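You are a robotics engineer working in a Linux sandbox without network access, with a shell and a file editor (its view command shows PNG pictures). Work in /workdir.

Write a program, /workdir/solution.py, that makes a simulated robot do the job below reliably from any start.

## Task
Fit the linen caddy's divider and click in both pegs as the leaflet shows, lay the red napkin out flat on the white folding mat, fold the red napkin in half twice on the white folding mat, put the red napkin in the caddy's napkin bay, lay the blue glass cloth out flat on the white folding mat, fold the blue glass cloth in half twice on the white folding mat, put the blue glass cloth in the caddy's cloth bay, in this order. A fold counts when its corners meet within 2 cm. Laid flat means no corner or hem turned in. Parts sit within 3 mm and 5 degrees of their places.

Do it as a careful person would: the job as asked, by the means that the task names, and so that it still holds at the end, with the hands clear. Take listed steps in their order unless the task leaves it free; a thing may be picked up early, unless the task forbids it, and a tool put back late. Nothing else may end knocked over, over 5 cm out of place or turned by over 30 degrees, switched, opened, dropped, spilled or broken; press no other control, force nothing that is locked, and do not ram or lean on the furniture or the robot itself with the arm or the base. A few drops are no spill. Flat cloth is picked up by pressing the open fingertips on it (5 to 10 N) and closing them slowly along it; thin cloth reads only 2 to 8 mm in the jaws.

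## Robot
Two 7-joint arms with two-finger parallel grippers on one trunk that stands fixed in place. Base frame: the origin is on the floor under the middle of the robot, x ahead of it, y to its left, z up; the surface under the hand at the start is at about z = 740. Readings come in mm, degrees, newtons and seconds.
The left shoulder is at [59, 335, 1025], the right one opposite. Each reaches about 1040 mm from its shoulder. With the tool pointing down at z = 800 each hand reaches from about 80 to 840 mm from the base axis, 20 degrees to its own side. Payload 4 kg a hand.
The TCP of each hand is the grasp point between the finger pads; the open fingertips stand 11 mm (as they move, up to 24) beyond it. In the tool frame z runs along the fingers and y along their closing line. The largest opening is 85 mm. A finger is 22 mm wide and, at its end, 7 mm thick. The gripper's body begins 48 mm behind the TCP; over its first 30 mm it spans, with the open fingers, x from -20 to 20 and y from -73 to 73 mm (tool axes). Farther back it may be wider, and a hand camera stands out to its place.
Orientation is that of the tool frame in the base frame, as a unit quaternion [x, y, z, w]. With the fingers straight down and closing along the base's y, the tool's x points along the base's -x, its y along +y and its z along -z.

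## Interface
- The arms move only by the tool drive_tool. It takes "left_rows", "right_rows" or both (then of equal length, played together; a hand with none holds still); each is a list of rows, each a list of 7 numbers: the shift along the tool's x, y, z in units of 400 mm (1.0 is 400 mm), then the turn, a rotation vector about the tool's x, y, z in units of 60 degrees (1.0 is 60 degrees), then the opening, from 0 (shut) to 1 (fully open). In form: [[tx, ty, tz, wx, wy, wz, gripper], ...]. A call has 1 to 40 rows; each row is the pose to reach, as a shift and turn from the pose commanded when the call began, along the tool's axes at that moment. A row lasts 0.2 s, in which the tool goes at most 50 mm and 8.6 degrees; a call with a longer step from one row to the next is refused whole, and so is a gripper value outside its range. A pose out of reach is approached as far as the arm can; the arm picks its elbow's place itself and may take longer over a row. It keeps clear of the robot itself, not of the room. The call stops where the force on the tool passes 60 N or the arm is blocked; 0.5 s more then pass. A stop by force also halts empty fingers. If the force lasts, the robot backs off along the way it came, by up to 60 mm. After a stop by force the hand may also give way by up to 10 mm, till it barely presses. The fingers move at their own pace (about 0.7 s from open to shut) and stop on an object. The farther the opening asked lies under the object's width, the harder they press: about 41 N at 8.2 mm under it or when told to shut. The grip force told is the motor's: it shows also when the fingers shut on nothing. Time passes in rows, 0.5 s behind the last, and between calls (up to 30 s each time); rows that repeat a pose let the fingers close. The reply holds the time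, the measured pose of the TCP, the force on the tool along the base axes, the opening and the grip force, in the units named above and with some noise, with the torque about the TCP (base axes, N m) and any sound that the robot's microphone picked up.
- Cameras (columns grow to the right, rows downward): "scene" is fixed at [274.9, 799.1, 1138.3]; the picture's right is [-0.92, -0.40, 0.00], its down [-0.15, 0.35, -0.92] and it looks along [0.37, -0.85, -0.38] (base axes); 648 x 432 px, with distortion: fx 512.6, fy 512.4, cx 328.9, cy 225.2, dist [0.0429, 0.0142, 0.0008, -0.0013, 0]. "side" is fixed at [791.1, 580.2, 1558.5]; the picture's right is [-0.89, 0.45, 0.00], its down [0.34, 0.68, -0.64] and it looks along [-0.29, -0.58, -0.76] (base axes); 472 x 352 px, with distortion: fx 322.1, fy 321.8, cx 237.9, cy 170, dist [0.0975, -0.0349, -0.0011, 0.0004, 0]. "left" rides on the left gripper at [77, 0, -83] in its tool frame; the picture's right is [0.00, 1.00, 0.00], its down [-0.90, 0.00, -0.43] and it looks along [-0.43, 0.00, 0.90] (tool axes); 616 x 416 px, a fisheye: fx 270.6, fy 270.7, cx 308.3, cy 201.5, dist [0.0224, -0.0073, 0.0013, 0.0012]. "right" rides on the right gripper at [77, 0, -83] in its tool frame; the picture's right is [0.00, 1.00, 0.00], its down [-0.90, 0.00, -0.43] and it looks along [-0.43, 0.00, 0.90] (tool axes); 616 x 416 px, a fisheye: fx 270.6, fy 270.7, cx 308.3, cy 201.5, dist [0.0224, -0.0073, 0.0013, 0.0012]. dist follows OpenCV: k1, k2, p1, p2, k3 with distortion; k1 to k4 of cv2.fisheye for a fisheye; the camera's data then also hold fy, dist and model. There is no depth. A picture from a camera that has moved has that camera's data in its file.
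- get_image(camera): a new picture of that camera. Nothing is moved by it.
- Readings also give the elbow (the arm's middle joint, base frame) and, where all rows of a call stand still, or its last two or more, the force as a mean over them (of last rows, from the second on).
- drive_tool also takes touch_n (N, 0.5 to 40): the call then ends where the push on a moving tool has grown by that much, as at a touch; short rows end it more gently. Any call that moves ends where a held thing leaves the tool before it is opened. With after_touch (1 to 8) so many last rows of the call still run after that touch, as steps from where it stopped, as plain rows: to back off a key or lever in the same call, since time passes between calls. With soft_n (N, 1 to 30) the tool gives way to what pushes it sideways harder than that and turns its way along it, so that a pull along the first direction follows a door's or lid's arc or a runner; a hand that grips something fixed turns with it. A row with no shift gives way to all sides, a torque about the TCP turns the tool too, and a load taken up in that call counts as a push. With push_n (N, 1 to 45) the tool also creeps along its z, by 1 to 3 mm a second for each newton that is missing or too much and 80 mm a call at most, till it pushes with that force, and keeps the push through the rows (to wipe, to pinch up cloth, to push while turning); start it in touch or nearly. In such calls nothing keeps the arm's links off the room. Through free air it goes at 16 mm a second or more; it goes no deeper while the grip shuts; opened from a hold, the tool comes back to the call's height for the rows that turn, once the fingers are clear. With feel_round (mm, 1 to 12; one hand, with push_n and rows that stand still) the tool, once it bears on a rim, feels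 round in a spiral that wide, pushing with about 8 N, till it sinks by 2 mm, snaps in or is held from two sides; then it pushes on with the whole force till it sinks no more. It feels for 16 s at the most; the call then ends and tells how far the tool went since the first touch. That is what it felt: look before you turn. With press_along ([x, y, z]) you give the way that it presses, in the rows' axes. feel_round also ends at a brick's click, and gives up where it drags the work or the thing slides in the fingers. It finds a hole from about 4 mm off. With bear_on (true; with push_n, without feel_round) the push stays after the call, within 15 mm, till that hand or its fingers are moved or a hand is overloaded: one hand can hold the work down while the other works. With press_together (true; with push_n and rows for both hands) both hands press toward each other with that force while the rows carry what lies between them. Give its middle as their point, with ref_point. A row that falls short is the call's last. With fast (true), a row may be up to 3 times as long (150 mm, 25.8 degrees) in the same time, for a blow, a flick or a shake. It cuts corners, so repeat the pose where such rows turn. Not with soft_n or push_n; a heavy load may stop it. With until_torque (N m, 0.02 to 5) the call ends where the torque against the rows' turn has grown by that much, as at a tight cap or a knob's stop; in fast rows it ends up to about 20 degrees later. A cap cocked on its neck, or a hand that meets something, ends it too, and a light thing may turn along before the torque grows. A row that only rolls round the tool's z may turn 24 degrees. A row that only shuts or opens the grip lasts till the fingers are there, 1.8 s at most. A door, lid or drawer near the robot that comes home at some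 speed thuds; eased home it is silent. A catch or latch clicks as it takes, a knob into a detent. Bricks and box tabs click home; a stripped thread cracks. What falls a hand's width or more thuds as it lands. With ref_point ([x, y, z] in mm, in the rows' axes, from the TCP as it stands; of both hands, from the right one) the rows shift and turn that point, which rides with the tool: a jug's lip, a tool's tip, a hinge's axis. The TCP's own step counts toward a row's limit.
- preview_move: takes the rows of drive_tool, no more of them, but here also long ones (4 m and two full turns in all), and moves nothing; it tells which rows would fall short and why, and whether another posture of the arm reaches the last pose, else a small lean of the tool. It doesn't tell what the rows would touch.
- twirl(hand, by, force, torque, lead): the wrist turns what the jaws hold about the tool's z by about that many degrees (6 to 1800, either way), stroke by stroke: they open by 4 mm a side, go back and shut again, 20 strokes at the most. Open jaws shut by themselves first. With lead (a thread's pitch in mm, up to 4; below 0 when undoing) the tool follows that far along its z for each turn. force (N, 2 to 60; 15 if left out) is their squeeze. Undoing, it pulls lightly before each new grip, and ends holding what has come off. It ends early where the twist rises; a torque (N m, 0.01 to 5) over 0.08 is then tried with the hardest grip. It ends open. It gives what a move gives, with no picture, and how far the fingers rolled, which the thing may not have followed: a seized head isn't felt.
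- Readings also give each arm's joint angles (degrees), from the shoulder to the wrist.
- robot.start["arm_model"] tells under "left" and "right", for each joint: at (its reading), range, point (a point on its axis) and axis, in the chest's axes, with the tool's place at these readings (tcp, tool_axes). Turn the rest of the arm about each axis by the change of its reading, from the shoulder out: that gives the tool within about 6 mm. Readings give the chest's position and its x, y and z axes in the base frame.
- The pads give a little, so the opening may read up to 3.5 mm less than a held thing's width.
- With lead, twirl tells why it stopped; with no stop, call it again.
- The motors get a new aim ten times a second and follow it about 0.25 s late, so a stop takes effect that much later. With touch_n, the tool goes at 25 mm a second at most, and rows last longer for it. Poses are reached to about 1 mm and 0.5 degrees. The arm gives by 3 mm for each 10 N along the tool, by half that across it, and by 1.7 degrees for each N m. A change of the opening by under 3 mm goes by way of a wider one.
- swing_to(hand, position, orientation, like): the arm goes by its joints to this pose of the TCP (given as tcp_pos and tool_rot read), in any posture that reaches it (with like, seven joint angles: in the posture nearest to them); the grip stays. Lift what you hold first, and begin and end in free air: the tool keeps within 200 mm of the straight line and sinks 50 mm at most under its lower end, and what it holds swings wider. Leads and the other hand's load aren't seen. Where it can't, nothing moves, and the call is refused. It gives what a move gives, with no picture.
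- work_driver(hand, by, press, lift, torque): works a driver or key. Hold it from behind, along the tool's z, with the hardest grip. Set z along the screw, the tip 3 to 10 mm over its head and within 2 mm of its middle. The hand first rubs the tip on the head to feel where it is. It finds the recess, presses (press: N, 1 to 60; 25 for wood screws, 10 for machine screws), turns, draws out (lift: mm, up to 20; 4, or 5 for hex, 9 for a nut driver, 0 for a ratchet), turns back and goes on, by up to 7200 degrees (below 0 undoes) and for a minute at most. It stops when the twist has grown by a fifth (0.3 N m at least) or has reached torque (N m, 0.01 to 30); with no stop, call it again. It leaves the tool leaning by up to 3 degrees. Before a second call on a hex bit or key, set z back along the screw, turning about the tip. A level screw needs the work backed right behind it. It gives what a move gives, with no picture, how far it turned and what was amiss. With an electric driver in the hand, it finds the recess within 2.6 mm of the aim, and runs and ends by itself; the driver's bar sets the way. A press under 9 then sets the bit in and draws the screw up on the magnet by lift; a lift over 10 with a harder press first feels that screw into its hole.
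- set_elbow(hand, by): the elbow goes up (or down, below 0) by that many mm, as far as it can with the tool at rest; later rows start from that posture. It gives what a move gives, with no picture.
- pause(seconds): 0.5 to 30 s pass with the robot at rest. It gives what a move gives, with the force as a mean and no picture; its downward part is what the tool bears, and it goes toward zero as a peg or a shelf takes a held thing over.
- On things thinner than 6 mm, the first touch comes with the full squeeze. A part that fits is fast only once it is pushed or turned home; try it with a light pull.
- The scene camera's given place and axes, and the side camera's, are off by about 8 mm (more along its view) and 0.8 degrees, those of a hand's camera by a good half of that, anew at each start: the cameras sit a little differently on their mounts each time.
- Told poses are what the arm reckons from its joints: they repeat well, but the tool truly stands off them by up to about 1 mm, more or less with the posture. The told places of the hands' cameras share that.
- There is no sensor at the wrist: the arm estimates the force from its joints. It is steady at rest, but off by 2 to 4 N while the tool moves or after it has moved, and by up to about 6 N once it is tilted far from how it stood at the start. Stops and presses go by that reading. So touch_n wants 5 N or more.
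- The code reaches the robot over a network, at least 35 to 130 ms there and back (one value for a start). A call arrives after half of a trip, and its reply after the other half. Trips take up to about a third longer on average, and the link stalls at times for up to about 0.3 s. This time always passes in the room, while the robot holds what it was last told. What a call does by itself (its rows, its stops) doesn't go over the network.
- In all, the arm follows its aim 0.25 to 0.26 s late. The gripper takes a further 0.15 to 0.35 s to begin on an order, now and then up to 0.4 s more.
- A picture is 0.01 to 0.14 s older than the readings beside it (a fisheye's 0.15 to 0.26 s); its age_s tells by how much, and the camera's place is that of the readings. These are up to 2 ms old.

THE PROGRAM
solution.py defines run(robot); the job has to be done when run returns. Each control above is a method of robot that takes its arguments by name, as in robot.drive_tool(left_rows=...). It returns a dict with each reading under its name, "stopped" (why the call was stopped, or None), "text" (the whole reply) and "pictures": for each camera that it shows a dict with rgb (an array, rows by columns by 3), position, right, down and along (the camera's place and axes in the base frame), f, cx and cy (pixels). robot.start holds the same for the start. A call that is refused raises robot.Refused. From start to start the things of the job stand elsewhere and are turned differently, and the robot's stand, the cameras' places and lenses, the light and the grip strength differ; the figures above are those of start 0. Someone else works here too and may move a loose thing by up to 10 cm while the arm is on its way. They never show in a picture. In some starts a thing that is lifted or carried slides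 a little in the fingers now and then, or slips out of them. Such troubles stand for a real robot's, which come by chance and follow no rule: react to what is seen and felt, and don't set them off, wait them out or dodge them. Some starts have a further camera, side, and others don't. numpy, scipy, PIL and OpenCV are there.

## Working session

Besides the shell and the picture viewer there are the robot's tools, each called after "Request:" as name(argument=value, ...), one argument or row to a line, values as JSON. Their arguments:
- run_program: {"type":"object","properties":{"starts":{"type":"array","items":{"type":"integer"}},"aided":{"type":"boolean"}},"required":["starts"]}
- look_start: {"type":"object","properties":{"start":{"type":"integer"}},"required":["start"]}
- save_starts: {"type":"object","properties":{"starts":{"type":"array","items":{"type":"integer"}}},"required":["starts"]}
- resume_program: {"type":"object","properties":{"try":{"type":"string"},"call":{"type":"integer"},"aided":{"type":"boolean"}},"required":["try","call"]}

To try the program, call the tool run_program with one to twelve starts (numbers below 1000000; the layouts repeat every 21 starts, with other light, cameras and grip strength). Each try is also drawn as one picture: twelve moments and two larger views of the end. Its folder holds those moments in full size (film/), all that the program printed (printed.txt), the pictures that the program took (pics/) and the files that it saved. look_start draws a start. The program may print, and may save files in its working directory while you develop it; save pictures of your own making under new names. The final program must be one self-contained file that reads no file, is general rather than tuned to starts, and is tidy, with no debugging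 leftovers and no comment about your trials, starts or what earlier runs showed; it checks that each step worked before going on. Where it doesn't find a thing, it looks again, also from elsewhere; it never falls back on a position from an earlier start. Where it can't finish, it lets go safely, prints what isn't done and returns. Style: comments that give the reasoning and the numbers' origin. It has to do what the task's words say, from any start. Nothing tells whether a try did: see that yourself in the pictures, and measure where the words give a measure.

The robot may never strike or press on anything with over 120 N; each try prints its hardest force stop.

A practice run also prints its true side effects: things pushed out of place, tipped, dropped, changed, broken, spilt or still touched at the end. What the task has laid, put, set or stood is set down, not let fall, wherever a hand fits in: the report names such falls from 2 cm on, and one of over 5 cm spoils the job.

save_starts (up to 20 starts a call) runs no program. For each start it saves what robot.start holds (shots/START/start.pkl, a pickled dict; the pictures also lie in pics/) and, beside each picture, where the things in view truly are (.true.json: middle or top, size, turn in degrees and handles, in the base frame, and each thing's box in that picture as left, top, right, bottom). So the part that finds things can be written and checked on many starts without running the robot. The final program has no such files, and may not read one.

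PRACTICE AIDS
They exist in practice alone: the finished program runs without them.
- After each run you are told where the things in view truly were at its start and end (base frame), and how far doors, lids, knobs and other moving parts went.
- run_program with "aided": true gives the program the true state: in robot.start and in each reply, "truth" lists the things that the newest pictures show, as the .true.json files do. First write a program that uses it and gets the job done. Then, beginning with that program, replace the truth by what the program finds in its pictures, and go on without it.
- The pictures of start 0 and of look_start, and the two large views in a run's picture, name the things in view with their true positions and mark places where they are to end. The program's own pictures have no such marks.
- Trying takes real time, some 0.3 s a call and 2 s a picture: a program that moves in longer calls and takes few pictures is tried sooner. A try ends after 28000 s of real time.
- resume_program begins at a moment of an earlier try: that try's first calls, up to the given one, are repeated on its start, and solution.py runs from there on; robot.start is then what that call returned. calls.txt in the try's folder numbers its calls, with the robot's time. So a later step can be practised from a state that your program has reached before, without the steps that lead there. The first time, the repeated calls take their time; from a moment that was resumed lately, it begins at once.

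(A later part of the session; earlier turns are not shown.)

```bash
cd /workdir; cat src/20_motion.py
```

```text
# ---------------------------------------------------------------- arms

TIP = 23.5  # the fingertips' distance beyond the TCP at openings up to 40 mm
CAMERA = np.array([77.0, 0.0, -83.0])  # a hand camera's place in its tool frame


def finger_reach(opening):
    """The same at any opening: each finger swings on a 57 mm link, which leaves 11 mm when wide open."""
    return TIP - 56.7 + np.sqrt(57 ** 2 - (opening / 2 - 6) ** 2)


class Setback(Exception):
    """A step went wrong; the hands let go, and it is tried again from a new look."""


class Unreached(Setback):
    """An arm can't go the way that was asked."""


def beside(points, one, other, radius):
    """How far points lie outside a strip of this radius, seen from above."""
    line, offsets = (other - one)[:2], (points - one)[..., :2]
    share = np.clip(offsets @ line / (line @ line + 1e-9), 0, 1)
    return length(offsets - share[..., None] * line) - radius


def clearance(place, axes, opening, obstacles):
    """The least distance from the hand to obstacles, given as (one end, other end, radius, top)."""
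    gap = opening / 2
    sections = [(11, gap, TIP), (11, gap + 7, TIP), (11, gap + 8, 10), (12, gap + 9, 2), (12, gap + 10, -5), (16, gap + 18, -12),
                (18, gap + 22, -20), (19, gap + 27, -33), (20, gap + 32, -48), (20, 0, -48), (38, 45, -78), (38, 0, -78)]
    points = np.array([(a * x, b * y, z) for x, y, z in sections for a in (-1, 1) for b in (-1, 1)]
                      + [CAMERA + (x, y, z) for x in (-14, 14) for y in (-20, 20) for z in (-14, 14)])
    points = points @ np.swapaxes(axes, -1, -2) + place[..., None, :]
    least = np.full(place.shape[:-1], np.inf)
    for one, other, radius, top in obstacles:
        least = np.minimum(least, np.maximum(beside(points, one, other, radius), points[..., 2] - top).min(-1))
    return least


class ArmModel:
    """The joint chain of robot.start['arm_model'], used to judge reach and to name postures."""

    def __init__(self, model, chest, chest_axes):
        axes = np.array(chest_axes, float).T
        self.points = np.array(model['point']) @ axes.T + chest
        self.axes = unit(np.array(model['axis']) @ axes.T)
        self.rest = np.array(model['at'], float)
        self.limits = np.array(model['range'], float)
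        self.tcp = axes @ model['tcp'] + chest
        self.tool = axes @ np.array(model['tool_axes']).T
        self.shoulder = at(self.points[0], self.points[1][2])
        self.upper = np.linalg.norm(self.points[3] - self.points[1])
        self.fore = np.linalg.norm(self.points[5] - self.points[3])
        self.hand = np.linalg.norm(self.tcp - self.points[5])

    def forward(self, angles):
        """Tool place, tool axes and Jacobian (mm and radians) at these joint angles."""
        rot, shift, points, axes = np.eye(3), np.zeros(3), [], []
        steps = Rotation.from_rotvec(self.axes * np.radians(angles - self.rest)[:, None]).as_matrix()
        for point, axis, step in zip(self.points, self.axes, steps):
            points.append(rot @ point + shift)
            axes.append(rot @ axis)
            shift = shift + rot @ (point - step @ point)
            rot = rot @ step
        tcp = rot @ self.tcp + shift
        return tcp, rot @ self.tool, np.r_[np.cross(axes, tcp - np.array(points)).T, np.array(axes).T]

    def posture(self, place, axes):
        """Elbow-up joint angles for a pose: the posture with the most room to every joint limit."""
        way = bearing(place - self.hand * axes[:, 2] - self.shoulder)
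        angles = np.array([way * self.axes[0][2], 40.0, 0.0, 80.0, 0.0, 50.0, 0.0])
        weight = np.array([1, 1, 1, 300, 300, 300.0])
        for _ in range(60):
            tcp, rot, jacobian = self.forward(angles)
            miss = np.r_[place - tcp, Rotation.from_matrix(axes @ rot.T).as_rotvec()] * weight
            if np.linalg.norm(miss) < 0.5:
                break
            jacobian = jacobian * weight[:, None]
            jacobian[:, 2] = 0  # the upper arm doesn't roll, which keeps the elbow on top
            step = np.degrees(jacobian.T @ np.linalg.solve(jacobian @ jacobian.T + 400 * np.eye(6), miss))
            angles = np.clip(angles + step * min(1, 25 / np.abs(step).max()), *self.limits.T)
        return angles

    def elbow(self, wrist):
        """Where the elbow is when it stays on top."""
        span, line = length(wrist - self.shoulder)[..., None], unit(wrist - self.shoulder)
        along = np.clip((self.upper ** 2 - self.fore ** 2 + span ** 2) / (2 * span), -self.upper, self.upper)
        return self.shoulder + along * line + np.sqrt(self.upper ** 2 - along ** 2) * unit(UP - line[..., 2:] * line)

    def wrist(self, place, axes):
        """The wrist's place and the angles of its three joints, the first of them without its sign."""
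        wrist = place - self.hand * axes[..., 2]
        forearm = wrist - self.elbow(wrist)
        hinge = np.cross(axes[..., 2], forearm)
        return (wrist, angle(hinge, np.cross(wrist - self.shoulder, UP)), angle(forearm, axes[..., 2]),
                np.degrees(np.arctan2((hinge * axes[..., 0]).sum(-1), (hinge * axes[..., 1]).sum(-1))))

    def slack(self, place, axes):
        """How comfortably poses are reached, in mm (a degree counts as 3 mm); below 0 they aren't."""
        wrist, twist, bend, roll = self.wrist(place, axes)
        span, trunk = length(wrist - self.shoulder), np.hypot(wrist[..., 0], np.maximum(wrist[..., 2] - self.shoulder[2], 0))
        ahead = ((self.elbow(wrist) - self.shoulder) * unit((wrist - self.shoulder) * [1, 1, 0])).sum(-1)
        # The elbow's limit of 145 degrees leaves a span of 245 mm, an upright upper arm and a straight
        # wrist are singular, and the two roll joints end at 175 degrees.
        return np.minimum.reduce([self.upper + self.fore - 10 - span, span - 265, trunk - 200, ahead - 50, 3 * (112 - bend),
                                  3 * (bend - 20), 3 * (160 - np.abs(roll)), 3 * (120 - twist)])

    def balls(self, place, axes, opening):
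        """The arm at a pose as balls (x, y, z, radius): fingers, knuckles, camera, hand and links."""
        hand = np.array([(0, side * (opening / 2 + y), z, radius) for side in (1, -1) for y, z, radius in ((2, 10, 14), (14, -35, 22))]
                        + [(*CAMERA, 25)] + [(0, 0, -z, 45) for z in range(100, 311, 70)], float)
        hand[:, :3] = hand[:, :3] @ axes.T + place
        elbow = self.elbow(hand[-1, :3])
        links = np.r_[np.linspace(hand[-1, :3], elbow, 6), np.linspace(elbow, self.shoulder, 7)]
        return np.r_[hand, np.insert(links, 3, 48, axis=1)]

    def outward(self, place):
        return unit(at(np.asarray(place) - self.shoulder, 0))

    def unwound(self, yaw, place):
        """A yaw as the last joint has to reach it: its dead zone is with the camera toward the shoulder."""
        way = bearing(self.outward(place))
        return way + wrap(yaw - way)

    def eased(self, points, axes, ahead=0.0):
        """These axes, leaned as little as it takes to bring the spot `ahead` of the TCP to all of the points."""
        leans = np.arange(-48, 49, 4.0)
        turned = turn(np.cross(self.outward(points[-1]), UP), leans) @ axes
        slack = np.min([self.slack(point - ahead * turned[..., 2], turned) for point in points], 0)
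        return turned[np.argmax(np.minimum(slack, 5) - 0.2 * np.abs(leans))]

    def easy(self, point, yaw, ahead=0.0, liked=0.0):
        """The pose nearest to upright that brings the spot `ahead` of the TCP to a point with room to spare."""
        def pose(lean):
            axes = leaning(yaw, lean * self.outward(point))
            return point - ahead * axes[:, 2], axes
        return pose(max(np.arange(-45, 66, 3.0), key=lambda a: min(self.slack(*pose(a)), 25) - 0.1 * abs(a - liked)))


class Robot:
    """The robot's controls in terms of poses in the base frame; openings are in mm."""

    FULL = 85.0

    def __init__(self, robot):
        self.api = robot
        self.state = dict(robot.start)
        chest = np.array(self.state['chest position'], float)
        self.arm = {h: ArmModel(self.state['arm_model'][h], chest, self.state['chest axes']) for h in HANDS}
        self.asked = {h: min(self.FULL, self.opening(h)) for h in HANDS}
        self.empty = {h: 0.0 for h in HANDS}  # what the jaws read when shut on nothing
        self.snaps = 0  # how many the microphone has picked up

    def place(self, hand):
        return np.array(self.state[hand + '_tcp_pos'], float)

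    def axes(self, hand):
        return Rotation.from_quat(self.state[hand + '_tool_rot']).as_matrix()

    def opening(self, hand):
        return float(self.state[hand + '_opening'])

    def force(self, hand):
        return np.array(self.state[hand + '_contact_force'], float)

    def tips(self, hand):
        return self.place(hand) + TIP * self.axes(hand)[:, 2]

    def holding(self, hand, least=0.45):
        """Cloth that is about to slide out adds 0.7 mm to what empty jaws read, a whole layer 1.5 mm."""
        return self.asked[hand] == 0 and self.opening(hand) > self.empty[hand] + least

    def gap(self, left, right, opening=36):
        """The room between the two arms at these poses."""
        a, b = self.arm['left'].balls(*left[:2], opening), self.arm['right'].balls(*right[:2], opening)
        return (length(a[:, None, :3] - b[:, :3]) - a[:, 3:] - b[:, 3]).min()

    def note(self, reply):
        self.state.update(reply)
        self.snaps += 'snap' in str(reply.get('heard'))
        return reply

    def pause(self, seconds):
        return self.note(self.api.pause(seconds=seconds))

    def raise_elbows(self, hands):
        """Turns of the tool swing the elbow out, and then the wrist runs into its limits. True if one had to rise."""
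        sunk = {h: self.arm[h].elbow(self.place(h) - self.arm[h].hand * self.axes(h)[:, 2])[2] - self.state[h + '_elbow'][2] for h in hands}
        for hand in hands:
            if sunk[hand] > 20:
                t0 = self.state['time_s']  #DEV
                self.note(self.api.set_elbow(hand=hand, by=float(sunk[hand])))
                print('   elbow', hand, round(sunk[hand]), 'dt %.1f' % (self.state['time_s'] - t0), np.round(self.state[hand + '_joint angles']).astype(int).tolist())  #DEV
        return max(sunk.values()) > 20

    def picture(self, camera):
        return self.note(self.api.get_image(camera=camera))['pictures'][camera]

    def rows(self, paths):
        """drive_tool's rows for lists of (place, axes, opening), for one hand or both together."""
        rows = {}
        for hand, path in paths.items():
            place, axes = self.place(hand), self.axes(hand)
            rows[hand + '_rows'] = [[*(axes.T @ (p - place) / 400).tolist(),
                                     *(np.degrees(Rotation.from_matrix(axes.T @ r).as_rotvec()) / 60).tolist(),
                                     float(np.clip((width or 0) / self.FULL, 0, 1))] for p, r, width in path]
        return rows

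    def reaches(self, paths):
        """Whether the robot itself finds that these poses can be passed in turn."""
        reply = self.api.preview_move(**self.rows(paths))
        if 'every row is in reach' not in reply['text']: print('  PREVIEW', reply['text'][:260].replace('\n', ' | '))  #DEV
        return 'every row is in reach' in reply['text']

    def drive(self, paths, **options):
        try:
            reply = self.note(self.api.drive_tool(**self.rows(paths), **options))
        except self.api.Refused as refusal:
            raise Setback('a move was refused (%s)' % refusal) from None
        self.asked.update({hand: path[-1][2] for hand, path in paths.items()})
        reply['short'] = any('out of reach' in key for key in reply)
        if reply['short']: print('SHORT', [(k, v) for k, v in reply.items() if 'out of reach' in k], {h[0]: np.round(reply[h + '_joint angles']).astype(int).tolist() for h in paths})  #DEV
        return reply

    @staticmethod
    def between(start, goal, count, arm=None):
        """Rows from one pose to the next. The yaw goes the short way, or as the last joint of `arm` allows."""
        (yaw0, lean0), (yaw1, lean1) = yaw_and_lean(start[1]), yaw_and_lean(goal[1])
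        if arm is None or abs(wrap(yaw1 - yaw0)) < 30:
            yaw1 = yaw0 + wrap(yaw1 - yaw0)
        else:
            yaw0, yaw1 = arm.unwound(yaw0, start[0]), arm.unwound(yaw1, goal[0])
        return [(start[0] + (goal[0] - start[0]) * s, leaning(yaw0 + (yaw1 - yaw0) * s, lean0 + (lean1 - lean0) * s),
                 goal[2]) for s in np.arange(1, count + 1) / count]

    @staticmethod
    def longest_row(start, rows, step):
        """The longest of these rows as a share of what a row may be (8.6 degrees, less a margin)."""
        return max(max(np.linalg.norm(b[0] - a[0]) / step, np.degrees(Rotation.from_matrix(a[1].T @ b[1]).magnitude()) / 8.2)
                   for a, b in zip([start] + rows, rows))

    def go(self, ways, step=45.0, rest=0, **options):
        """Move through waypoints (place, axes, opening) on straight lines; None keeps a value.

        Two hands pass their waypoints together. `rest` rows stand still at the end."""
        now = {h: self.pose(h) for h in ways}
        legs = []
        for leg in zip(*ways.values()):
            now = {h: tuple(old if new is None else new for old, new in zip(now[h], point))
                   for h, point in zip(ways, leg)}
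            legs.append(now)
        raised = False
        while True:
            now = first = {h: self.pose(h) for h in ways}
            rows = []
            for index, goals in enumerate(legs):
                count = 1
                while True:
                    part = {h: self.between(now[h], goals[h], count) for h in ways}
                    excess = max(self.longest_row(now[h], part[h], step) for h in ways)
                    if excess <= 1:
                        break
                    count = int(np.ceil(count * excess))
                rows += [(index, {h: part[h][k] for h in ways}) for k in range(count)]
                now = goals
            rows += rows[-1:] * rest
            # A call has 40 rows at most, and a turn vector is unique only below 180 degrees.
            count = next((k for k, (_, row) in enumerate(rows[:40]) if any(
                Rotation.from_matrix(first[h][1].T @ row[h][1]).magnitude() > np.radians(170) for h in ways)), 40)
            held = [h for h in HANDS if self.holding(h)]
            reply = self.drive({h: [row[h] for _, row in rows[:count]] for h in ways}, **options)
            if 'left the tool' in (reply['stopped'] or ''):
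                # Cloth that only brushed the fingers ends a call too, so it is the jaws that tell.
                self.drive({h: [self.pose(h)] * 3 for h in held or ways})
                if any(self.asked[h] == 0 and not self.holding(h) for h in held):
                    raise Setback('it slid from the fingers')
                print('  (left the tool, going on)')  #DEV
            elif reply['stopped'] and 'touch_n' not in options:
                raise Setback(reply['stopped'])
            elif reply['short'] and any(length(self.place(h) - legs[-1][h][0]) > 6 for h in ways):
                if raised or not self.raise_elbows(ways):
                    raise Unreached('a pose is out of reach')
                raised = True
            elif count >= len(rows) or reply['stopped'] or reply['short']:
                return reply
            reached = min(range(len(rows[:count])), key=lambda k: sum(
                length(rows[k][1][h][0] - self.place(h)) + 100 * np.linalg.norm(rows[k][1][h][1] - self.axes(h)) for h in ways))
            legs = legs[rows[min(reached + 1, len(rows) - 1)][0]:]

    def move(self, hand, place=None, axes=None, opening=None, **options):
        place = None if place is None else np.asarray(place, float)
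        return self.go({hand: [(place, axes, opening)]}, **options)

    def pose(self, hand):
        return self.place(hand), self.axes(hand), self.asked[hand]

    def route(self, hand, goal, level):
        """Waypoints up to a level, across and down to a goal, leaned as little as the arm's reach demands."""
        arm, start = self.arm[hand], self.pose(hand)
        goal = tuple(old if new is None else new for old, new in zip(start, goal))
        first, last = ((at(place, max(place[2], level)), axes, opening) for place, axes, opening in (start, goal))
        return [(place, arm.eased([place], axes), opening)
                for place, axes, opening in [first] + self.between(first, last, 5, arm)] + [goal]

    def travel(self, goals, rest=0, level=880.0):
        """Take hands to poses (place, axes, opening) over the top of everything on the table."""
        routes = {h: self.route(h, goal, level) for h, goal in goals.items()}
        orders = [[tuple(routes)]] + [[HANDS[:1], HANDS[1:]], [HANDS[1:], HANDS[:1]]] * (len(routes) == 2)

        def room(order):
            now, least = {h: self.pose(h) for h in HANDS}, 35
            for hands, k in itertools.product(order, range(7)):
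                now.update({h: routes[h][k] for h in hands})
                least = min(least, self.gap(now['left'], now['right']))
            return least

        try:
            if any(self.wound(h) for h in routes):
                raise Unreached('an arm is wound up')
            for hands in max(orders, key=room):
                self.go({h: routes[h] for h in hands}, rest=rest)
            return
        except Setback as trouble:
            print('travel:', trouble)  #DEV
            if not isinstance(trouble, Unreached):
                raise
        # The straight way leads past a joint's end or the other arm, so each arm goes by its joints.
        for hand, route in routes.items():
            if self.place(hand)[2] < level:
                self.drive({hand: [(self.place(hand) + rise * UP, *self.pose(hand)[1:]) for rise in (40, 80, 120)]})
        above = {h: (at(route[-2][0], max(route[-2][0][2], level + 60)), route[-2][1]) for h, route in routes.items()}
        if not self.swing_all(above):
            self.swing_all({h: self.parked(h)[:2] for h in HANDS if not self.holding(h) and self.place(h)[2] > level - 10})
            if not self.swing_all(above):
                raise Unreached('the arms find no way')
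        self.go({h: route[-1:] for h, route in routes.items()}, rest=rest)

    def swing_all(self, poses):
        """An arm that finds the other one in its way tries again after that has gone."""
        waiting = list(poses)
        for hand in waiting + waiting[:-1]:
            if hand in waiting and self.swing(hand, *poses[hand]):
                waiting.remove(hand)
        return not waiting

    def wound(self, hand):
        """Whether the shoulder or the wrist has flipped over, which leaves their joints little room."""
        return np.abs(self.state[hand + '_joint angles'])[[0, 2, 4]].max() > 125

    def parked(self, hand):
        """A pose out to the hand's own side, clear of everything that the other arm does."""
        side = 1 if hand == 'left' else -1
        return np.array([470.0, side * 530, 960]), tool(side * 20, 10), None

    def viewing(self, hand, target, height, yaws=None, back=0.0):
        """A pose whose camera looks at a target from `height`, from as little behind it as the arm allows."""
        arm = self.arm[hand]
        way = bearing(arm.outward(target))
        options = []
        for yaw in way + np.arange(-90, 91, 30) if yaws is None else yaws:
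            for behind in back + np.arange(0, 1.1 * height, 20):
                # At a lean of 17 degrees, straight down lies in the middle of the picture's free part.
                axes = tool(yaw, 17 + np.degrees(np.arctan2(behind, height)))
                place = target + height * UP - behind * heading(yaw) - axes @ CAMERA
                options.append((min(arm.slack(place, axes), 20) - 0.05 * behind - 0.02 * abs(wrap(yaw - way)), place, axes))
        return (*max(options, key=lambda option: option[0])[1:], None if self.holding(hand) else self.FULL)

    def push(self, hand, force, **options):
        """Push straight down from where the hand is."""
        return self.drive({hand: [self.pose(hand)] * 3}, push_n=force,
                          press_along=(self.axes(hand).T @ -UP).tolist(), **options)

    def swing(self, hand, place, axes):
        """Go by the joints into the elbow-up posture; False if the robot finds no way."""
        try:
            self.note(self.api.swing_to(hand=hand, position=[float(v) for v in place],
                                        orientation=Rotation.from_matrix(axes).as_quat().tolist(),
                                        like=self.arm[hand].posture(np.asarray(place, float), axes).tolist()))
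        except self.api.Refused as e:
            print('swing refused', e)  #DEV
            return False
        return True
```

```bash
cd /workdir; cat src/75_hands.py; cat dev/fl.sh
```

```text
# ---------------------------------------------------------------- handling cloth

# A point of a hand's course. `tips` are places for the fingertips' lowest point, all with the same
# tool axes. The fingers close along `way`. `pitch` puts the wrist ahead along the way and `roll` to
# the left of it; each degree that reach takes from the pitch costs `firm`.
Station = collections.namedtuple('Station', 'tips way pitch firm opening roll care', defaults=(0, 0, 0))
# A pinch: the outer finger lands `outside` an edge and the inner one `width` mm farther `inward`.
# Of that width the outer finger covers `sweep`. It is lower by `drop`, which lets it scrape the mat.
# A leaning fingertip scrapes with one corner only, so each square degree of lean costs `care`.
Grip = collections.namedtuple('Grip', 'edge inward width outside sweep drop care')

LAYER = 1.2  # the thickness of cloth under a fingertip
WIPE = 38.0
LEANS = np.arange(-44, 45, 4.0)


def edge_grip(bench, edge, inward, width, outside=6, drop=2.2):
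    """A pinch on the cloth's edge. The wider it is, the better it holds and the more it kinks the cloth.

    The inner finger holds the cloth still and the outer one sweeps, but only as far as the mat's
    edge if it lands beside the mat: it would catch on that step."""
    steps = np.arange(0, width + 1, 2.0)
    ends = edge + (steps[:, None, None] - outside) * inward + np.outer(np.arange(-11, 12, 2), np.cross(UP, inward))
    inside = (MAT_HALF - np.abs((ends - bench.mat) @ bench.mat_axes)[..., :2]).min(2).max(1)
    catches = inside[0] < 2 and inside.max() > -2
    return Grip(edge, inward, width, outside, steps[np.argmax(inside > -4)] if catches else width, drop,
                np.interp(width, (44, 52), (0.15, 0.03)))


def anchor(grip):
    """Where the fingers meet."""
    return grip.edge + (grip.sweep - grip.outside) * grip.inward


def pinch_station(bench, grip):
    outer, inner = (grip.edge + (along - grip.outside) * grip.inward for along in (0, grip.width))
    drop = grip.drop + bench.floor(inner) - bench.floor(outer)
    return Station([at((outer + inner) / 2, bench.floor(outer))], grip.inward, -np.degrees(drop / grip.width), 4, grip.width, 0, grip.care)


def release_station(tips, way, pitch=15, wipe=WIPE):
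    """Pinched cloth stands upright in the jaws; pitched ahead, it falls forward when they open."""
    return Station([tips, tips + wipe * way], way, pitch, 0.6, 16)


def hand_options(bench, hand, course, facing, liked):
    """For each lean about the closing line that the hand may grip with: its cost and the poses along a course.

    `liked` is the lean of a grip that is already made."""
    arm, every = bench.bot.arm[hand], np.arange(len(LEANS))
    gripping = LEANS if liked is None else np.full(len(LEANS), liked)
    total, chosen, wound = (0.4 * np.abs(gripping) + course[0].care * gripping ** 2) * (liked is None), [], None
    for tips, way, pitch, firm, opening, roll, _ in course:
        # Only in free air may the hand roll otherwise than wished.
        changes, rolls = grid(np.arange(-60, 61, 5) if firm < 1 else [0],
                              roll + np.arange(-45, 46, 15) if firm < 0.3 else [roll]).T
        axes = turn(np.cross(UP, way), pitch + changes) @ tool(bearing(way) + 90 * facing, LEANS[:, None] - facing * rolls)
        offsets = -TIP * axes[..., 2] + (np.abs(axes[..., 2, :2]) @ [11, opening / 2 + 4])[..., None] * UP
        cost = firm * np.abs(changes) + 0.12 * np.abs(rolls - roll)
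        for point in tips:
            cost = cost + np.interp(arm.slack(point + offsets, axes), (-300, 6, 60), (900, 1, 0))
            obstacles = bench.obstacles_near(point) if point[2] < CADDY_FLOOR + 70 else []
            if obstacles:
                cost = cost + np.interp(clearance(point + offsets, axes, opening, obstacles), (-40, 3, 8), (1500, 40, 0))
        # A change of lean twists the cloth in the jaws, and the last joint can't pass from one of its ends to the other.
        twist = np.abs(LEANS - gripping[:, None])[..., None]
        cost = cost + (1e3 * twist if firm >= 1 else firm * (0.2 * twist + 0.012 * twist ** 2))
        last_joint = arm.wrist(tips[0] + offsets, axes)[3]
        cost = cost + np.interp(np.abs(last_joint), (110, 135, 160), (0, 2, 15))
        if wound is not None:
            cost = cost + np.maximum(np.abs(last_joint - wound[:, None, None]) - 100, 0)
        if not chosen and liked is not None:
            cost = cost + 1e3 * (every[:, None] != every)[..., None]
        best = np.unravel_index(cost.reshape(len(LEANS), -1).argmin(1), last_joint.shape)
        total, wound = total + cost[(every, *best)], last_joint[best]
        chosen.append([(tips[0] + offset, rot, None) for offset, rot in zip(offsets[best], axes[best])])
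    return list(zip(total, zip(*chosen)))


def plan(bench, courses, facings=None, leans=None, room=28):
    """The cheapest poses along one or two hands' courses that keep the arms apart, and their cost.

    Two courses end together. A facing is 1 for the camera left of the way and -1 for right."""
    options = [sorted((option for facing in ((1, -1) if facings is None else facings[hand])
                       for option in hand_options(bench, hand, course, facing, leans[hand] if leans else None)),
                      key=lambda option: option[0])[:20] for hand, course in courses.items()]
    opening = min(max(course[0].opening for course in courses.values()), 36)
    for choice in sorted(itertools.product(*options), key=lambda choice: sum(cost for cost, _ in choice)):
        poses = {hand: list(option[1]) for hand, option in zip(courses, choice)}
        if len(poses) == 1 or all(bench.bot.gap(*pair, opening) > room for pair in zip(poses['left'][::-1], poses['right'][::-1])):
            return sum(cost for cost, _ in choice), poses
    return np.inf, None


def lean_of(axes):
    return np.degrees(np.arcsin(axes[2, 0]))


def facing_of(axes, way):
    return 1 if np.cross(way, axes[:, 0])[2] > 0 else -1


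def facing_away(grips):
    """Facings that keep two hands' cameras on their outer sides."""
    middle = np.mean([anchor(grip) for grip in grips.values()], 0)
    return {h: (1 if np.cross(grip.inward, anchor(grip) - middle)[2] > 0 else -1,) for h, grip in grips.items()}


def hover(bench, grips, poses):
    """Go above the first poses of the courses, and tell whether the robot finds all of them in reach."""
    bot = bench.bot
    for hand in set(HANDS) - set(grips):
        bench.alone(HANDS[hand == 'left'])
    # Hands that work side by side turn into their poses farther apart.
    middle = np.mean([poses[h][0][0] for h in grips], 0)
    aside = {h: unit(poses[h][0][0] - middle) * max(110 - length(poses[h][0][0] - middle), 0) for h in grips}
    above = {h: poses[h][0][0] + aside[h] + 70 * UP for h in grips}
    try:
        bot.travel({h: (above[h], bot.arm[h].eased([above[h]], poses[h][0][1]), grip.width) for h, grip in grips.items()})
        bot.go({h: [(poses[h][0][0] + 48 * UP, poses[h][0][1], None)] for h in grips}, step=30, rest=1)
    except Unreached:
        return False
    bot.raise_elbows(grips)
    joints(bench, 'hover')  #DEV
    return bot.reaches(poses)


def first_in_reach(bench, options, dearest=150):
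    """Hover for the cheapest of (cost, grips, poses, ...) that the robot can carry out, and return it."""
    for option in sorted(options, key=lambda option: option[0])[:4]:
        if option[0] < dearest and hover(bench, *option[1:3]):
            return option
    raise Setback('the arms would not reach')


def pinch(bench, grips, poses, press=12):
    """Press the open fingertips down and close them slowly, then lift a little to see that they hold.

    Returns by how much each hand's grip lies farther from the edge than was planned."""
    bot, deeper = bench.bot, {}
    for attempt in range(3):
        # A miss has pushed the edge in, under the inner finger. So the next try is wider on that side, and more level.
        widths = {h: grip.width + 9 * attempt for h, grip in grips.items()}
        sweeps = {h: (2 * grip.sweep / grip.width - 1) * grip.inward for h, grip in grips.items()}
        starts = {h: (poses[h][0][0] + 3.6 * attempt * sweeps[h] - (TIP - finger_reach(widths[h])) * UP,
                      turn(np.cross(UP, grip.inward), 0.3 * attempt * np.degrees(grip.drop / grip.width)) @ poses[h][0][1], widths[h])
                  for h, grip in grips.items()}
        room = min(clearance(*starts[h], bench.obstacles_near(anchor(grip))) for h, grip in grips.items())
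        if attempt and room < 2:
            break
        deeper.update({h: 8 * attempt * grip.sweep / grip.width for h, grip in grips.items()})
        if bot.go({h: [(place + rise * UP, axes, width) for rise in (22, 22, 22, 4)[0 if attempt else 2:]]
                   for h, (place, axes, width) in starts.items()}, step=30, rest=1, **{'touch_n': 12} if room < 12 else {})['stopped']:
            if any(bot.place(h)[2] > starts[h][0][2] + 12 for h in grips):
                raise Setback('a hand has met something on its way down')
        first = dict(widths)  #DEV
        for _ in range(3):
            # The push takes a second to build up. A row that only shuts would last till the fingers are there, hence
            # the 0.3 mm to and fro.
            widths = {h: bot.opening(h) for h in grips}
            shares = np.r_[0, 0, 0, 0, np.linspace(0, 1, 3 + int(max(widths.values()) / 5)), 1]
            if not bot.drive({h: [(bot.place(h) + 0.42 * widths[h] * share * sweeps[h] + 0.3 * (k % 2) * grip.inward,
                                   bot.axes(h), widths[h] * (1 - share)) for k, share in enumerate(shares)]
                              for h, grip in grips.items()}, push_n=press)['stopped']:
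                break
        # The first 4 mm only take the push off, which lets the jaws finish closing.
        bot.drive({h: [(bot.place(h) + rise * UP, bot.axes(h), 0) for rise in (4, 4.3, 4)] for h in grips})
        if any(bot.opening(h) > 16 for h in grips):
            bot.go({h: [(None, None, widths[h]), (bot.place(h) + 60 * UP, None, None)] for h in grips})
            raise Setback('the fingers caught on something hard')
        bot.drive({h: [(bot.place(h) + rise * UP + rise / 2 * sweeps[h], bot.axes(h), 0) for rise in (8, 15, 15)] for h in grips})
        print('  pinched', [(h[0], 'W%d' % first[h], 'lean%d' % lean_of(bot.axes(h)), bot.opening(h)) for h in grips], in_jaws(bench, grips))  #DEV
        grips = {h: grip for h, grip in grips.items() if not bot.holding(h, 1.15)}
        if not grips:
            return deeper
    raise Setback('the fingers missed the cloth')


def room_ahead(bench, place, axes, opening, way, wanted):
    """How much of a wanted way a hand can go before it comes within 3 mm of the caddy or the holder."""
    steps = np.arange(0, wanted + 1, 2.0)
    blocked = clearance(place + steps[:, None] * way, axes, opening, bench.obstacles()) < 3
    return steps[max(blocked.argmax() - 1, 0)] if blocked.any() else wanted


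def release(bench, ways, wipe=WIPE):
    """Open while moving on, so that the rear finger stays behind the cloth and then strokes it down."""
    bot = bench.bot
    starts = {h: bot.place(h) for h in ways}
    room = {h: room_ahead(bench, starts[h], bot.axes(h), 16, way, wipe) for h, way in ways.items()}
    bot.drive({h: [(starts[h] + min(ahead, room[h]) * way, bot.axes(h), 16) for ahead in (0, 1, 3, 5, 6, 6)] for h, way in ways.items()})
    bot.go({h: [(starts[h] + room[h] * way + rise * UP, None, None) for rise in (0, 30)] for h, way in ways.items()}, step=12)


def smoothing_station(bench, pin, outward, layers):
    """The sweeping finger is pitched up enough to pass over the layers without dragging them."""
    return Station([at(pin + along * outward, bench.floor(pin) + 0.3 + LAYER * layers) for along in (4, 35)],
                   outward, P.get('sweep_pitch', -0.8 - 0.4 * layers), 4, 70, 0, 0.03)


def smooth(bench, pins, layers=1):
    """Hold the cloth down with one finger and sweep the other one outward over it, by opening the jaws.

    That turns down what stands up, opens what is turned in on top and draws out ridges, all without
    shifting the cloth. `pins` lists (where the holding finger goes, the way outward); two hands
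    work at a time where they can."""
    bot, pins = bench.bot, list(pins)

    def pose(hand, opening, rise):
        station, axes = stations[hand], poses[hand][0][1]
        across = axes[:, 1] * np.sign(axes[:, 1] @ station.way)
        return (station.tips[0] + (opening / 2 - 4) * across - finger_reach(opening) * axes[:, 2]
                + (11 * abs(axes[2, 0]) + rise) * UP, axes)

    while pins:
        options = []
        for shares in [{h: 0} for h in HANDS] + [dict(zip(HANDS, pair)) for k in range(1, len(pins)) for pair in ((0, k), (k, 0))]:
            if len(shares) == 1 or (pins[shares['left']][0] - pins[shares['right']][0])[1] > 120:
                stations = {h: smoothing_station(bench, *pins[k], layers) for h, k in shares.items()}
                cost, poses = plan(bench, {h: [station] for h, station in stations.items()})
                options.append((cost - 12 * len(shares), shares, stations, poses))
        cost, shares, stations, poses = min(options, key=lambda option: option[0])
        pins = [pin for k, pin in enumerate(pins) if k not in shares.values()]
        if cost > 60:
            print('  smooth skipped', round(cost))  #DEV
            continue
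        bot.travel({h: (*pose(h, 8, 30), 8) if h in shares else bot.parked(h) for h in HANDS}, level=830)
        bot.go({h: [(*pose(h, 8, 4), 8)] for h in shares}, step=25, rest=1)
        # The fingers begin a row later than the arm, so they are told a row earlier.
        openings = np.r_[8, 8, 8, np.linspace(8, 70, 13), 70, 70]
        bot.drive({h: [(*pose(h, before, 4 - 0.3 * (k % 2)), opening) for k, (before, opening) in enumerate(zip(openings, openings[1:]))]
                   for h in shares}, push_n=P['ironF'])
        print('  smoothed', round(cost), [(h[0], 'lean%d' % lean_of(bot.axes(h)), 'z%.1f' % (bot.place(h) - pose(h, 70, 0)[0])[2], bot.opening(h), bot.force(h).round().tolist()) for h in shares], bot.state['stopped'] or '')  #DEV
        bot.go({h: [(bot.place(h) + 30 * UP, None, None)] for h in shares}, step=25)


def drag(bench, hand):
    """Let the cloth hang from one hand and lay it out toward the right, so that a corner trails on the mat."""
    bot = bench.bot
    start, end = bench.on_mat(10, 135), bench.on_mat(P['drag_x'], -215)
    way = unit(end - start)
    # The longest hang is the diagonal, 420 mm.
    course = [Station([start + (end - start) * share + rise * UP], way, 10, 0.1)
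              for share, rise in ((0, 420), (0.05, 330), (0.45, 150), (0.86, 45))]
    poses = plan(bench, {hand: course + [release_station(end + 6 * UP, way, 25)]}, leans={hand: 0})[1][hand]
    bot.travel({hand: poses[0]}, rest=2, level=1020)
    bot.raise_elbows([hand])
    bot.go({hand: poses[1:]}, step=35)
    head = bot.tips(hand)
    release(bench, {hand: way})
    return head, way


def put_down(bench):
    """After a setback: lay down whatever cloth is still held, and lift the hands clear."""
    bot = bench.bot
    high = [h for h in HANDS if bot.holding(h) and bot.tips(h)[2] > CADDY_RIM + 30]
    try:
        if len(high) == 2:
            # The plain way for two hands: ahead and down as far as they get, without turning.
            shift = bench.on_mat(110, -20, MAT_TOP + 25) - (bot.tips('left') + bot.tips('right')) / 2
            bot.drive({h: bot.between(bot.pose(h), (bot.place(h) + shift, bot.axes(h), 0), 16) for h in HANDS})
            high = [h for h in HANDS if bot.tips(h)[2] > CADDY_RIM + 30][-1:]
        free = [h for h in HANDS if h not in high]
        bot.go({h: [(None, None, max(bot.asked[h], 25))] for h in free}, rest=3)
        bot.travel({h: bot.parked(h) for h in free})
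        for hand in high:
            drag(bench, hand)
    except Setback as trouble:
        print('  put_down:', trouble)  #DEV
        for hand in HANDS:
            if bot.holding(hand):
                place, axes, _ = bot.pose(hand)
                level = CADDY_RIM + 60 if clearance(at(place, MAT_TOP + 45), axes, 30, bench.obstacles()) < 5 else MAT_TOP + 45
                bot.drive({hand: bot.between(bot.pose(hand), (at(place, level), axes, 0), 14)})
            bot.drive({hand: [(bot.place(hand) + rise * UP, bot.axes(hand), 40) for rise in (0, 0, 0, 30, 60)]})
#!/bin/bash
# fl.sh RUN: compact fold log
for d in /workdir/runs/$1*; do echo "== ${d##*/} $(grep VARIANT $d/log.txt)"; awk '/FLAT|SETBACK|Traceback/{f=1} f' $d/log.txt | grep -v "CHECKPOINT\|LOOK\|^   q \|share\|elbow\| draw \|TRUTH\|nudge end\|  smoothed -\?[0-9]\|ways\|options\|pressed\|MOVE\|over pitch\|sockets\|caddy seen\|held t\|down t" | sed 's/sides \[[^]]*\] //; s/SPREAD //; s/ahead //g; s/, /,/g; s/^ *//; s/xy [0-9]* 3d/3d/; s/\.0\([],]\)/\1/g; s/ *[lr]:c.*//; s/stroke end.*//; s/^FLAT \(t[0-9]*\).*/FLAT \1/' | cut -c1-${2:-130}; done
```

```bash
cd /workdir; cat src/80_cloth.py
```

```text
# ---------------------------------------------------------------- laying flat

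PATIENCE = 3000  # seconds after which no cloth is taken up anew


def lifting_course(bench, grips, hand):
    """From two pinches straight up, then round and over until the cloth hangs across the mat."""
    tips = {h: anchor(grip) - 4 * grip.inward for h, grip in grips.items()}
    line, middle, grip = tips['left'] - tips['right'], (tips['left'] + tips['right']) / 2, grips[hand]
    swing, square = wrap(bearing(bench.mat_axes[:, 1]) - bearing(line)), unit(np.cross(line, UP))
    # The closing line turns the short way until it is square to the line between the hands.
    ahead, first = 1 if square @ grip.inward > 0 else -1, pinch_station(bench, grip)
    # The hands come up 30 mm closer than they gripped, so that the cloth between them starts slack.
    line = line - 30 * unit(line) * (length(line) > 160)
    return [first._replace(way=ahead * first.way, pitch=ahead * first.pitch),
            Station([at(tips[hand], MAT_TOP + 90)], ahead * grip.inward, 0, 0.19)] + [
        Station([at(middle + moved * (bench.mat - middle) + SIDE[hand] * turn(UP, swung * swing) @ line / 2, MAT_TOP + rise)],
                turn(UP, swung * swing) @ square, 0, 0.1, 0, 28 * SIDE[hand])
        for moved, swung, rise in ((0.3, 0, 200), (0.7, 0.2, 290), (1, 0.6, 320), (1, 1, 320))]


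def laying_course(bench, hand, span, hang, ahead, aside, beyond, splay=45):
    """Lay the hanging cloth down away from the robot, dragging it, until the hands are `ahead` of the mat's middle.

    With `beyond` its hem is first let down past the table's edge, 197 mm before the mat's middle.
    Drawn up over that edge and over the mat's, the trailing tips can't get under the cloth."""
    x, side = bench.mat_axes[:, 0], SIDE[hand]
    if beyond:
        path = (-185, hang + 32), (-222, hang + 15), (-222, hang - 50), (-150, hang - 70), (ahead - 160, 140), (ahead - 85, 60)
    else:
        path = (ahead - hang - 40, hang + 30), (ahead - hang - 22, hang - 5), (ahead - hang + 45, hang - 50), (ahead - 110, 100)
    y = aside + side * span / 2
    # A corner is let go along its diagonal and well pitched, else its tip keeps standing up.
    return [Station([bench.on_mat(along, y, MAT_TOP + rise)], x, 12, 0.1, 0, 28 * side) for along, rise in path] + [
        Station([bench.on_mat(ahead - 45, y, MAT_TOP + 30)], turn(UP, 0.67 * splay * side) @ x, 20, 0.2),
        release_station(bench.on_mat(ahead, y, MAT_TOP + 4), turn(UP, splay * side) @ x, 20, wipe=10)]


def turns_over(grips):
    """Whether the side that is now on top will lie underneath."""
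    line = grips['left'].edge - grips['right'].edge
    return sum(np.cross(grip.inward, line)[2] for grip in grips.values()) > 0


def pair_plans(bench, grips):
    """The ways to share two grips between the hands, as (cost, grips, poses)."""
    for one, other in (grips, grips[::-1]):
        line, taken = one.edge - other.edge, {'left': one, 'right': other}
        # The arms don't cross: the left hand is the left one, or at the cloth's left side the far one.
        if unit(line) @ bench.mat_axes[:, 1] > (-0.4 if unit(line) @ bench.mat_axes[:, 0] > 0 else 0.35):
            cost, poses = plan(bench, {h: lifting_course(bench, taken, h) + laying_course(
                bench, h, min(length(line) + 10, 285), 280, 135, 0, False) for h in HANDS})
            yield cost, taken, poses


def stretch(bench, longest):
    """Move the hands apart until the cloth between them is taut, and return their span.

    Past the `longest` span they hold no hem, and they go back to one that is easy to lay down."""
    bot, across, zero = bench.bot, bench.mat_axes[:, 1], None
    while True:
        span = length(bot.tips('left') - bot.tips('right')) + 10
        bot.go({h: [(bot.place(h) + SIDE[h] * 5 * across, None, None)] for h in HANDS})
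        pull = (bot.force('right') - bot.force('left')) @ across / 2
        # The force reading shifts by a few newtons whenever the arms start to move, so the first step sets its zero.
        zero = pull if zero is None else zero
        print(' %.0f:%.1f(%.1f %.1f)' % (span, pull - zero, bot.opening('left'), bot.opening('right')), end='')  #DEV
        if span > longest or not all(bot.holding(h) for h in HANDS):
            print(in_jaws(bench, HANDS)); snap(bench, 'stretch', ('scene',))  #DEV
            bot.go({h: [(bot.place(h) - SIDE[h] * max(span / 2 - 95, 0) * across, None, None)] for h in HANDS})
            if span > longest:
                return 190
            raise Setback('the cloth slid from the fingers')
        if pull - zero > 3:
            return span - 1.2 * (pull - zero) - 2


def spread(bench, grips, poses, size, odds):
    """Lift the cloth by two pinches, pull it taut between them and lay it out on the mat."""
    bot, x = bench.bot, bench.mat_axes[:, 0]
    pinch(bench, grips, poses)
    # A clean tip reads 2.4 mm at the most and takes 6 mm from the span; a kinked one takes more.
    held = sum(np.interp(bot.opening(h), (2.2, 3), (6, 16)) for h in HANDS)
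    odds = {h: odds[h] if bot.opening(h) < 4.5 else min(odds[h], 0.5) for h in HANDS}
    bot.go({h: poses[h][1:6] for h in HANDS}, step=45, rest=1)
    bot.raise_elbows(HANDS)
    span = stretch(bench, size.max() + 50)
    cloth_probe(bench, 'hanging span %.0f' % span)  #DEV
    misses = np.abs(span + held - size)
    # The cloth is laid toward the mat's right edge, which leaves the fingers room beside the caddy.
    if misses.min() < 28:
        hang = size[1 - misses.argmin()] - held / 2
        ahead, aside = (hang - held / 2) / 2, (span + held) / 2 - 160
    else:
        # The hem below the likelier corner comes to lie near the mat's middle.
        hang, ahead, aside = size.max(), 130, min((odds['right'] - odds['left']) * span / 3, 115 - span / 2)
    for beyond, splay in itertools.product((True, False)[int(misses.min() >= 28):], (45, 0)):
        courses = {h: laying_course(bench, h, span, hang, ahead, aside, beyond, splay) for h in HANDS}
        cost, poses = plan(bench, courses, {h: (facing_of(bot.axes(h), x),) for h in HANDS}, {h: 0 for h in HANDS})
        print('  lay: held %.0f' % held, misses, 'beyond', beyond, 'cost %.0f' % cost, 'flip', turns_over(grips))  #DEV
        if cost < 300 and bot.reaches(poses):
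            break
    else:
        raise Setback('the arms would not reach')
    bot.go({h: poses[h][:1 + beyond] for h in HANDS}, step=35, rest=3)
    bot.go({h: poses[h][1 + beyond:] for h in HANDS}, step=30)
    heads = [(bot.tips(h), 0.95 if misses.min() < 12 else odds[h]) for h in HANDS]
    cloth_probe(bench, 'down ' + in_jaws(bench, HANDS))  #DEV
    release(bench, {h: course[-1].way for h, course in courses.items()}, wipe=10)
    return heads, x


def corner_odds(outline, trail):
    """The outline's vertices with the chance that each is a corner of the cloth.

    A crease meets a hem at 90 degrees or more, so a sharper vertex is a corner unless a pinch made
    it. What trails last behind the hands hung lowest, and that is always a corner."""
    vertices, odds = outline.vertices(), []
    for vertex in vertices:
        chance = np.interp(vertex.angle, (95, 115, 150), (0.8, 0.3, 0.05))
        if trail is not None:
            heads, way = trail
            if vertex.point @ way < (outline.rim @ way).min() + 12:
                chance = max(chance, np.interp(vertex.angle, (110, 150), (0.95, 0.5)))
            for head, was in heads:
                if length((vertex.point - head)[:2]) < 45:
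                    chance = was * np.interp(vertex.angle, (115, 150), (1, 0.5))
        odds.append(chance)
    return vertices, odds


def promising_pairs(outline, size, trail):
    """Pairs of vertices for the two hands, as (promise, vertices, their odds of being corners)."""
    pairs = []
    for (a, p), (b, q) in itertools.combinations(zip(*corner_odds(outline, trail)), 2):
        apart = length(a.point - b.point)
        if apart < 105:
            continue
        match = np.interp(min(np.abs(apart + 4 - size)), (14, 35), (1, 0))
        straight = min(outline.waviness(a.index, b.index), outline.waviness(b.index, a.index)) < 16
        # Two neighbouring corners end the search. A corner and a point of its hem bring a neighbour to light.
        neighbours = 0 if apart > size.max() + 20 else 0.35 + 0.4 * match + 0.25 * match * straight
        ending = max(p * q, 0.5 * match * max(p, q)) * neighbours
        opening = max(p, q) * (0.2 + 0.2 * straight + 0.1 * min(apart / 200, 1)) * (apart < size.max() + 20)
        # Taking the same two points again would change little.
        again = trail is not None and all(any(length((v.point - head)[:2]) < 50 for head, _ in trail[0]) for v in (a, b))
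        pairs.append(((ending + (1 - ending) * opening) * (0.25 if again else 1), (a, b), (p, q)))
    return pairs


def vertex_grip(bench, vertex, chance, veer):
    """A fold springs out of the narrow pinch that suits a corner."""
    width = np.interp(chance, (0.5, 0.8, 0.9), (52, 42, P['tipW']))
    return edge_grip(bench, vertex.point, turn(UP, veer) @ vertex.inward, width, 9, width * np.radians(3))


def drag_by_an_edge(bench, outline, trail, missed):
    """Drag the cloth over the mat by its likeliest corner."""
    options = []
    # Where no finger gets round an edge, as in a bay, both come down on the cloth.
    for vertex, chance in [*zip(*corner_odds(outline, trail)), (Vertex(0, outline.middle - 15 * bench.caddy.x, bench.caddy.x, 180), -1)]:
        for hand, veer in itertools.product(HANDS, (0, -30, 30)):
            grip = vertex_grip(bench, vertex, chance, veer)
            cost, poses = plan(bench, {hand: [pinch_station(bench, grip)]})
            cost += 0.1 * abs(veer) + 25 * (hand == 'left') + 40 * (1 - chance)
            options.append((cost + 30 * sum(length(vertex.point - point) < 25 for point in missed), {hand: grip}, poses, chance))
    _, grips, poses, chance = first_in_reach(bench, options)
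    mark(bench, 'drag', list(grips.values()), [chance])  #DEV
    missed += [grip.edge for grip in grips.values()]
    pinch(bench, grips, poses)
    head, way = drag(bench, *grips)
    return [(head, max(chance, 0))], way


def sides(outline, corners):
    """Like promising_pairs(), for a cloth that lies nearly flat."""
    vertices = []
    for corner in corners:
        inward = unit(corners.mean(0) - corner)
        near = outline.rim[length(np.cross(outline.rim - corner, inward)) < 11]
        vertices.append(Vertex(0, corner + ((near - corner) @ inward).min() * inward, inward, 90))
    return [(0.9, (vertices[k - 1], vertices[k]), (0.95, 0.95)) for k in range(4)]


def spread_once(bench, outline, size, pairs, trail, missed):
    """The most promising move that the arms can make. Returns where the hands let go, and their way.

    `missed` lists the points that were gripped since the cloth last changed its shape."""
    best = -np.inf, None
    pairs = [(promise * 0.5 ** sum(length(v.point - point) < 25 for v in pair for point in missed), pair, odds)
             for promise, pair, odds in pairs if length((outline.middle - bench.mat)[:2]) < 200]
    for promise, pair, odds in sorted(pairs, key=lambda pair: -pair[0])[:6]:
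        for veers in [(0, 0)] + list(itertools.product((25, -25), repeat=2)):
            if promise - 0.1 * any(veers) <= max(best[0], 0.12):
                break
            grips = [vertex_grip(bench, *choice) for choice in zip(pair, odds, veers)]
            for cost, taken, poses in pair_plans(bench, grips):
                # A pinch turns a tip under. Only if the cloth is turned over does it come to the top, to be smoothed out.
                merit = promise * (1 if turns_over(taken) else 1 - 0.4 * promise ** 2) - 0.1 * any(veers) - max(cost - 45, 0) / 200
                if cost < 130 and merit > best[0]:
                    best = merit, (taken, poses, size, dict(zip(HANDS, odds if taken['left'] is grips[0] else odds[::-1])))
                    best_cost = cost  #DEV
    if best[1] is None:
        return drag_by_an_edge(bench, outline, trail, missed)
    mark(bench, 'pair %.2f cost %.0f' % (best[0], best_cost), list(best[1][0].values()), list(best[1][3].values()))  #DEV
    missed += [grip.edge for grip in best[1][0].values()]
    # How the cloth is laid down is settled once it hangs.
    if not hover(bench, best[1][0], {h: poses[:6] for h, poses in best[1][1].items()}):
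        raise Setback('the arms would not reach')
    return spread(bench, *best[1])


def flatness(outline, size):
    """None unless the cloth lies open; else its corners, how far short of each it ends, and whether its hems lie well."""
    if outline.area < 0.85 * size.prod():
        return None
    corners, gaps = outline.corners()
    ends = [outline.nearest(corner) for corner in corners]
    waves = max(outline.waviness(ends[k - 1], ends[k]) for k in range(4))
    sides = length(corners - np.roll(corners, 1, 0))
    short = min((np.tile(wanted, 2) - sides for wanted in (size, size[::-1])), key=lambda short: np.abs(short).sum()).max()
    print('  flat? gaps', gaps, 'waves %.0f short %.0f area %.2f' % (waves, short, outline.area / size.prod()))  #DEV
    if gaps.max() > 45 or waves > 35 or short > 45:
        return None
    # A hem that is turned in takes 20 mm or more from the outline, and a blunt corner some of that too.
    return corners, gaps, max(waves - 4, short) < 16 + max(gaps.max() - 10, 0) and outline.area > 0.955 * size.prod()


def square_up(bench, colour, corners):
    """The two nudges that do most to draw a flat cloth into a rectangle on the mat; none if it is one."""
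    local = ((corners - bench.mat) @ bench.mat_axes)[:, :2]
    quarters = np.sign(local - local.mean(0))
    half = min((TAUT_SIDES[colour][::order] / 2 for order in (1, -1)), key=lambda half: np.abs(local - local.mean(0) - quarters * half).sum())
    # Around the cloth, 17 mm of mat are wanted for the outer finger of a pinch.
    play = np.maximum(MAT_HALF - half - 17, 0) + 2
    shifts = np.c_[np.clip(local.mean(0), -play, play) + quarters * half - local, np.zeros(4)] @ bench.mat_axes.T
    print('  square_up', shifts[:, :2].round().astype(int).tolist())  #DEV
    if length(shifts).max() < 9:
        return []
    # Limp cloth follows a pull, whereas a push only wrinkles it.
    outward = unit(corners - corners.mean(0))
    need = 0.5 * length(shifts) + (shifts * outward).sum(1)
    return [(at(corners[k] - 45 * outward[k], MAT_TOP), shifts[k]) for k in np.argsort(-need)[:2]]


def lay_flat(bench, colour, around):
    """Returns the flat cloth's outline."""
    size, trail, missed, smoothed, squared, last, bluntest = CLOTH_SIDES[colour], None, [], 0, 0, None, 11
    for _ in range(40):
        outline = see_cloth(bench, colour, around)
        if last is not None and np.percentile(length(outline.rim[::5, None] - last.rim).min(1), 90) > 22:
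            missed = []
        around, last = outline.middle, outline
        corners, gaps, even = flatness(outline, size) or (None, None, False)
        defects(bench, corners, gaps)  #DEV
        if corners is None and bench.bot.state['time_s'] > PATIENCE:
            break
        try:
            if corners is not None:
                # A tip that is turned in falls 12 mm or more short of its corner, one that stands up about 9.
                blunt = gaps > (-1, bluntest - 3, bluntest)[min(smoothed, 2)]
                pulls = square_up(bench, colour, corners)
                # Beside the caddy, a finger needs room to get round the corner.
                local = ((corners - bench.mat) @ bench.mat_axes)[:, :2]
                on_mat = np.all(np.abs(local) < MAT_HALF + 3) and local[:, 1].max() < MAT_HALF[1] - 8
                if smoothed and even and gaps.max() < 11:
                    # Sliding it into place rounds a corner off without turning it in.
                    bluntest = max(bluntest, 14)
                if blunt.any() and smoothed < 3 and (on_mat or squared >= 3):
                    outward = unit(corners - corners.mean(0))
                    smooth(bench, [(corners[k] - max(62, 2 * gaps[k] + 10) * outward[k], outward[k]) for k in np.flatnonzero(blunt)])
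                    smoothed += 1
                    continue
                # A cloth that covers too little has a hem or a pleat turned in, which no nudge draws out.
                curable = (smoothed < 3 or not blunt.any()) and outline.area > 0.93 * size.prod()
                if pulls and (squared < 3 and curable or squared < 5 and not on_mat):
                    nudge(bench, pulls, bench.mat_axes[:, 0], 8.5)
                    squared += 1
                    continue
                if even and on_mat and gaps.max() < bluntest:
                    return outline
                bluntest += 2
            if bench.bot.state['time_s'] > PATIENCE + 60: break  #DEV
            pairs = promising_pairs(outline, size, trail) if corners is None else sides(outline, corners)
            trail = spread_once(bench, outline, size, pairs, trail, missed)
            around, smoothed, squared = bench.mat, 0, 0
        except Setback as trouble:
            print('Laying out the %s cloth: %s.' % (colour, trouble))
            if any(bench.bot.tips(h)[2] > CADDY_RIM + 30 and bench.bot.asked[h] == 0 for h in HANDS):
                trail, around = None, bench.mat
            smoothed, squared = smoothed + 1, squared + 1
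            put_down(bench)
    raise Setback("the %s cloth won't lie flat" % colour)
```

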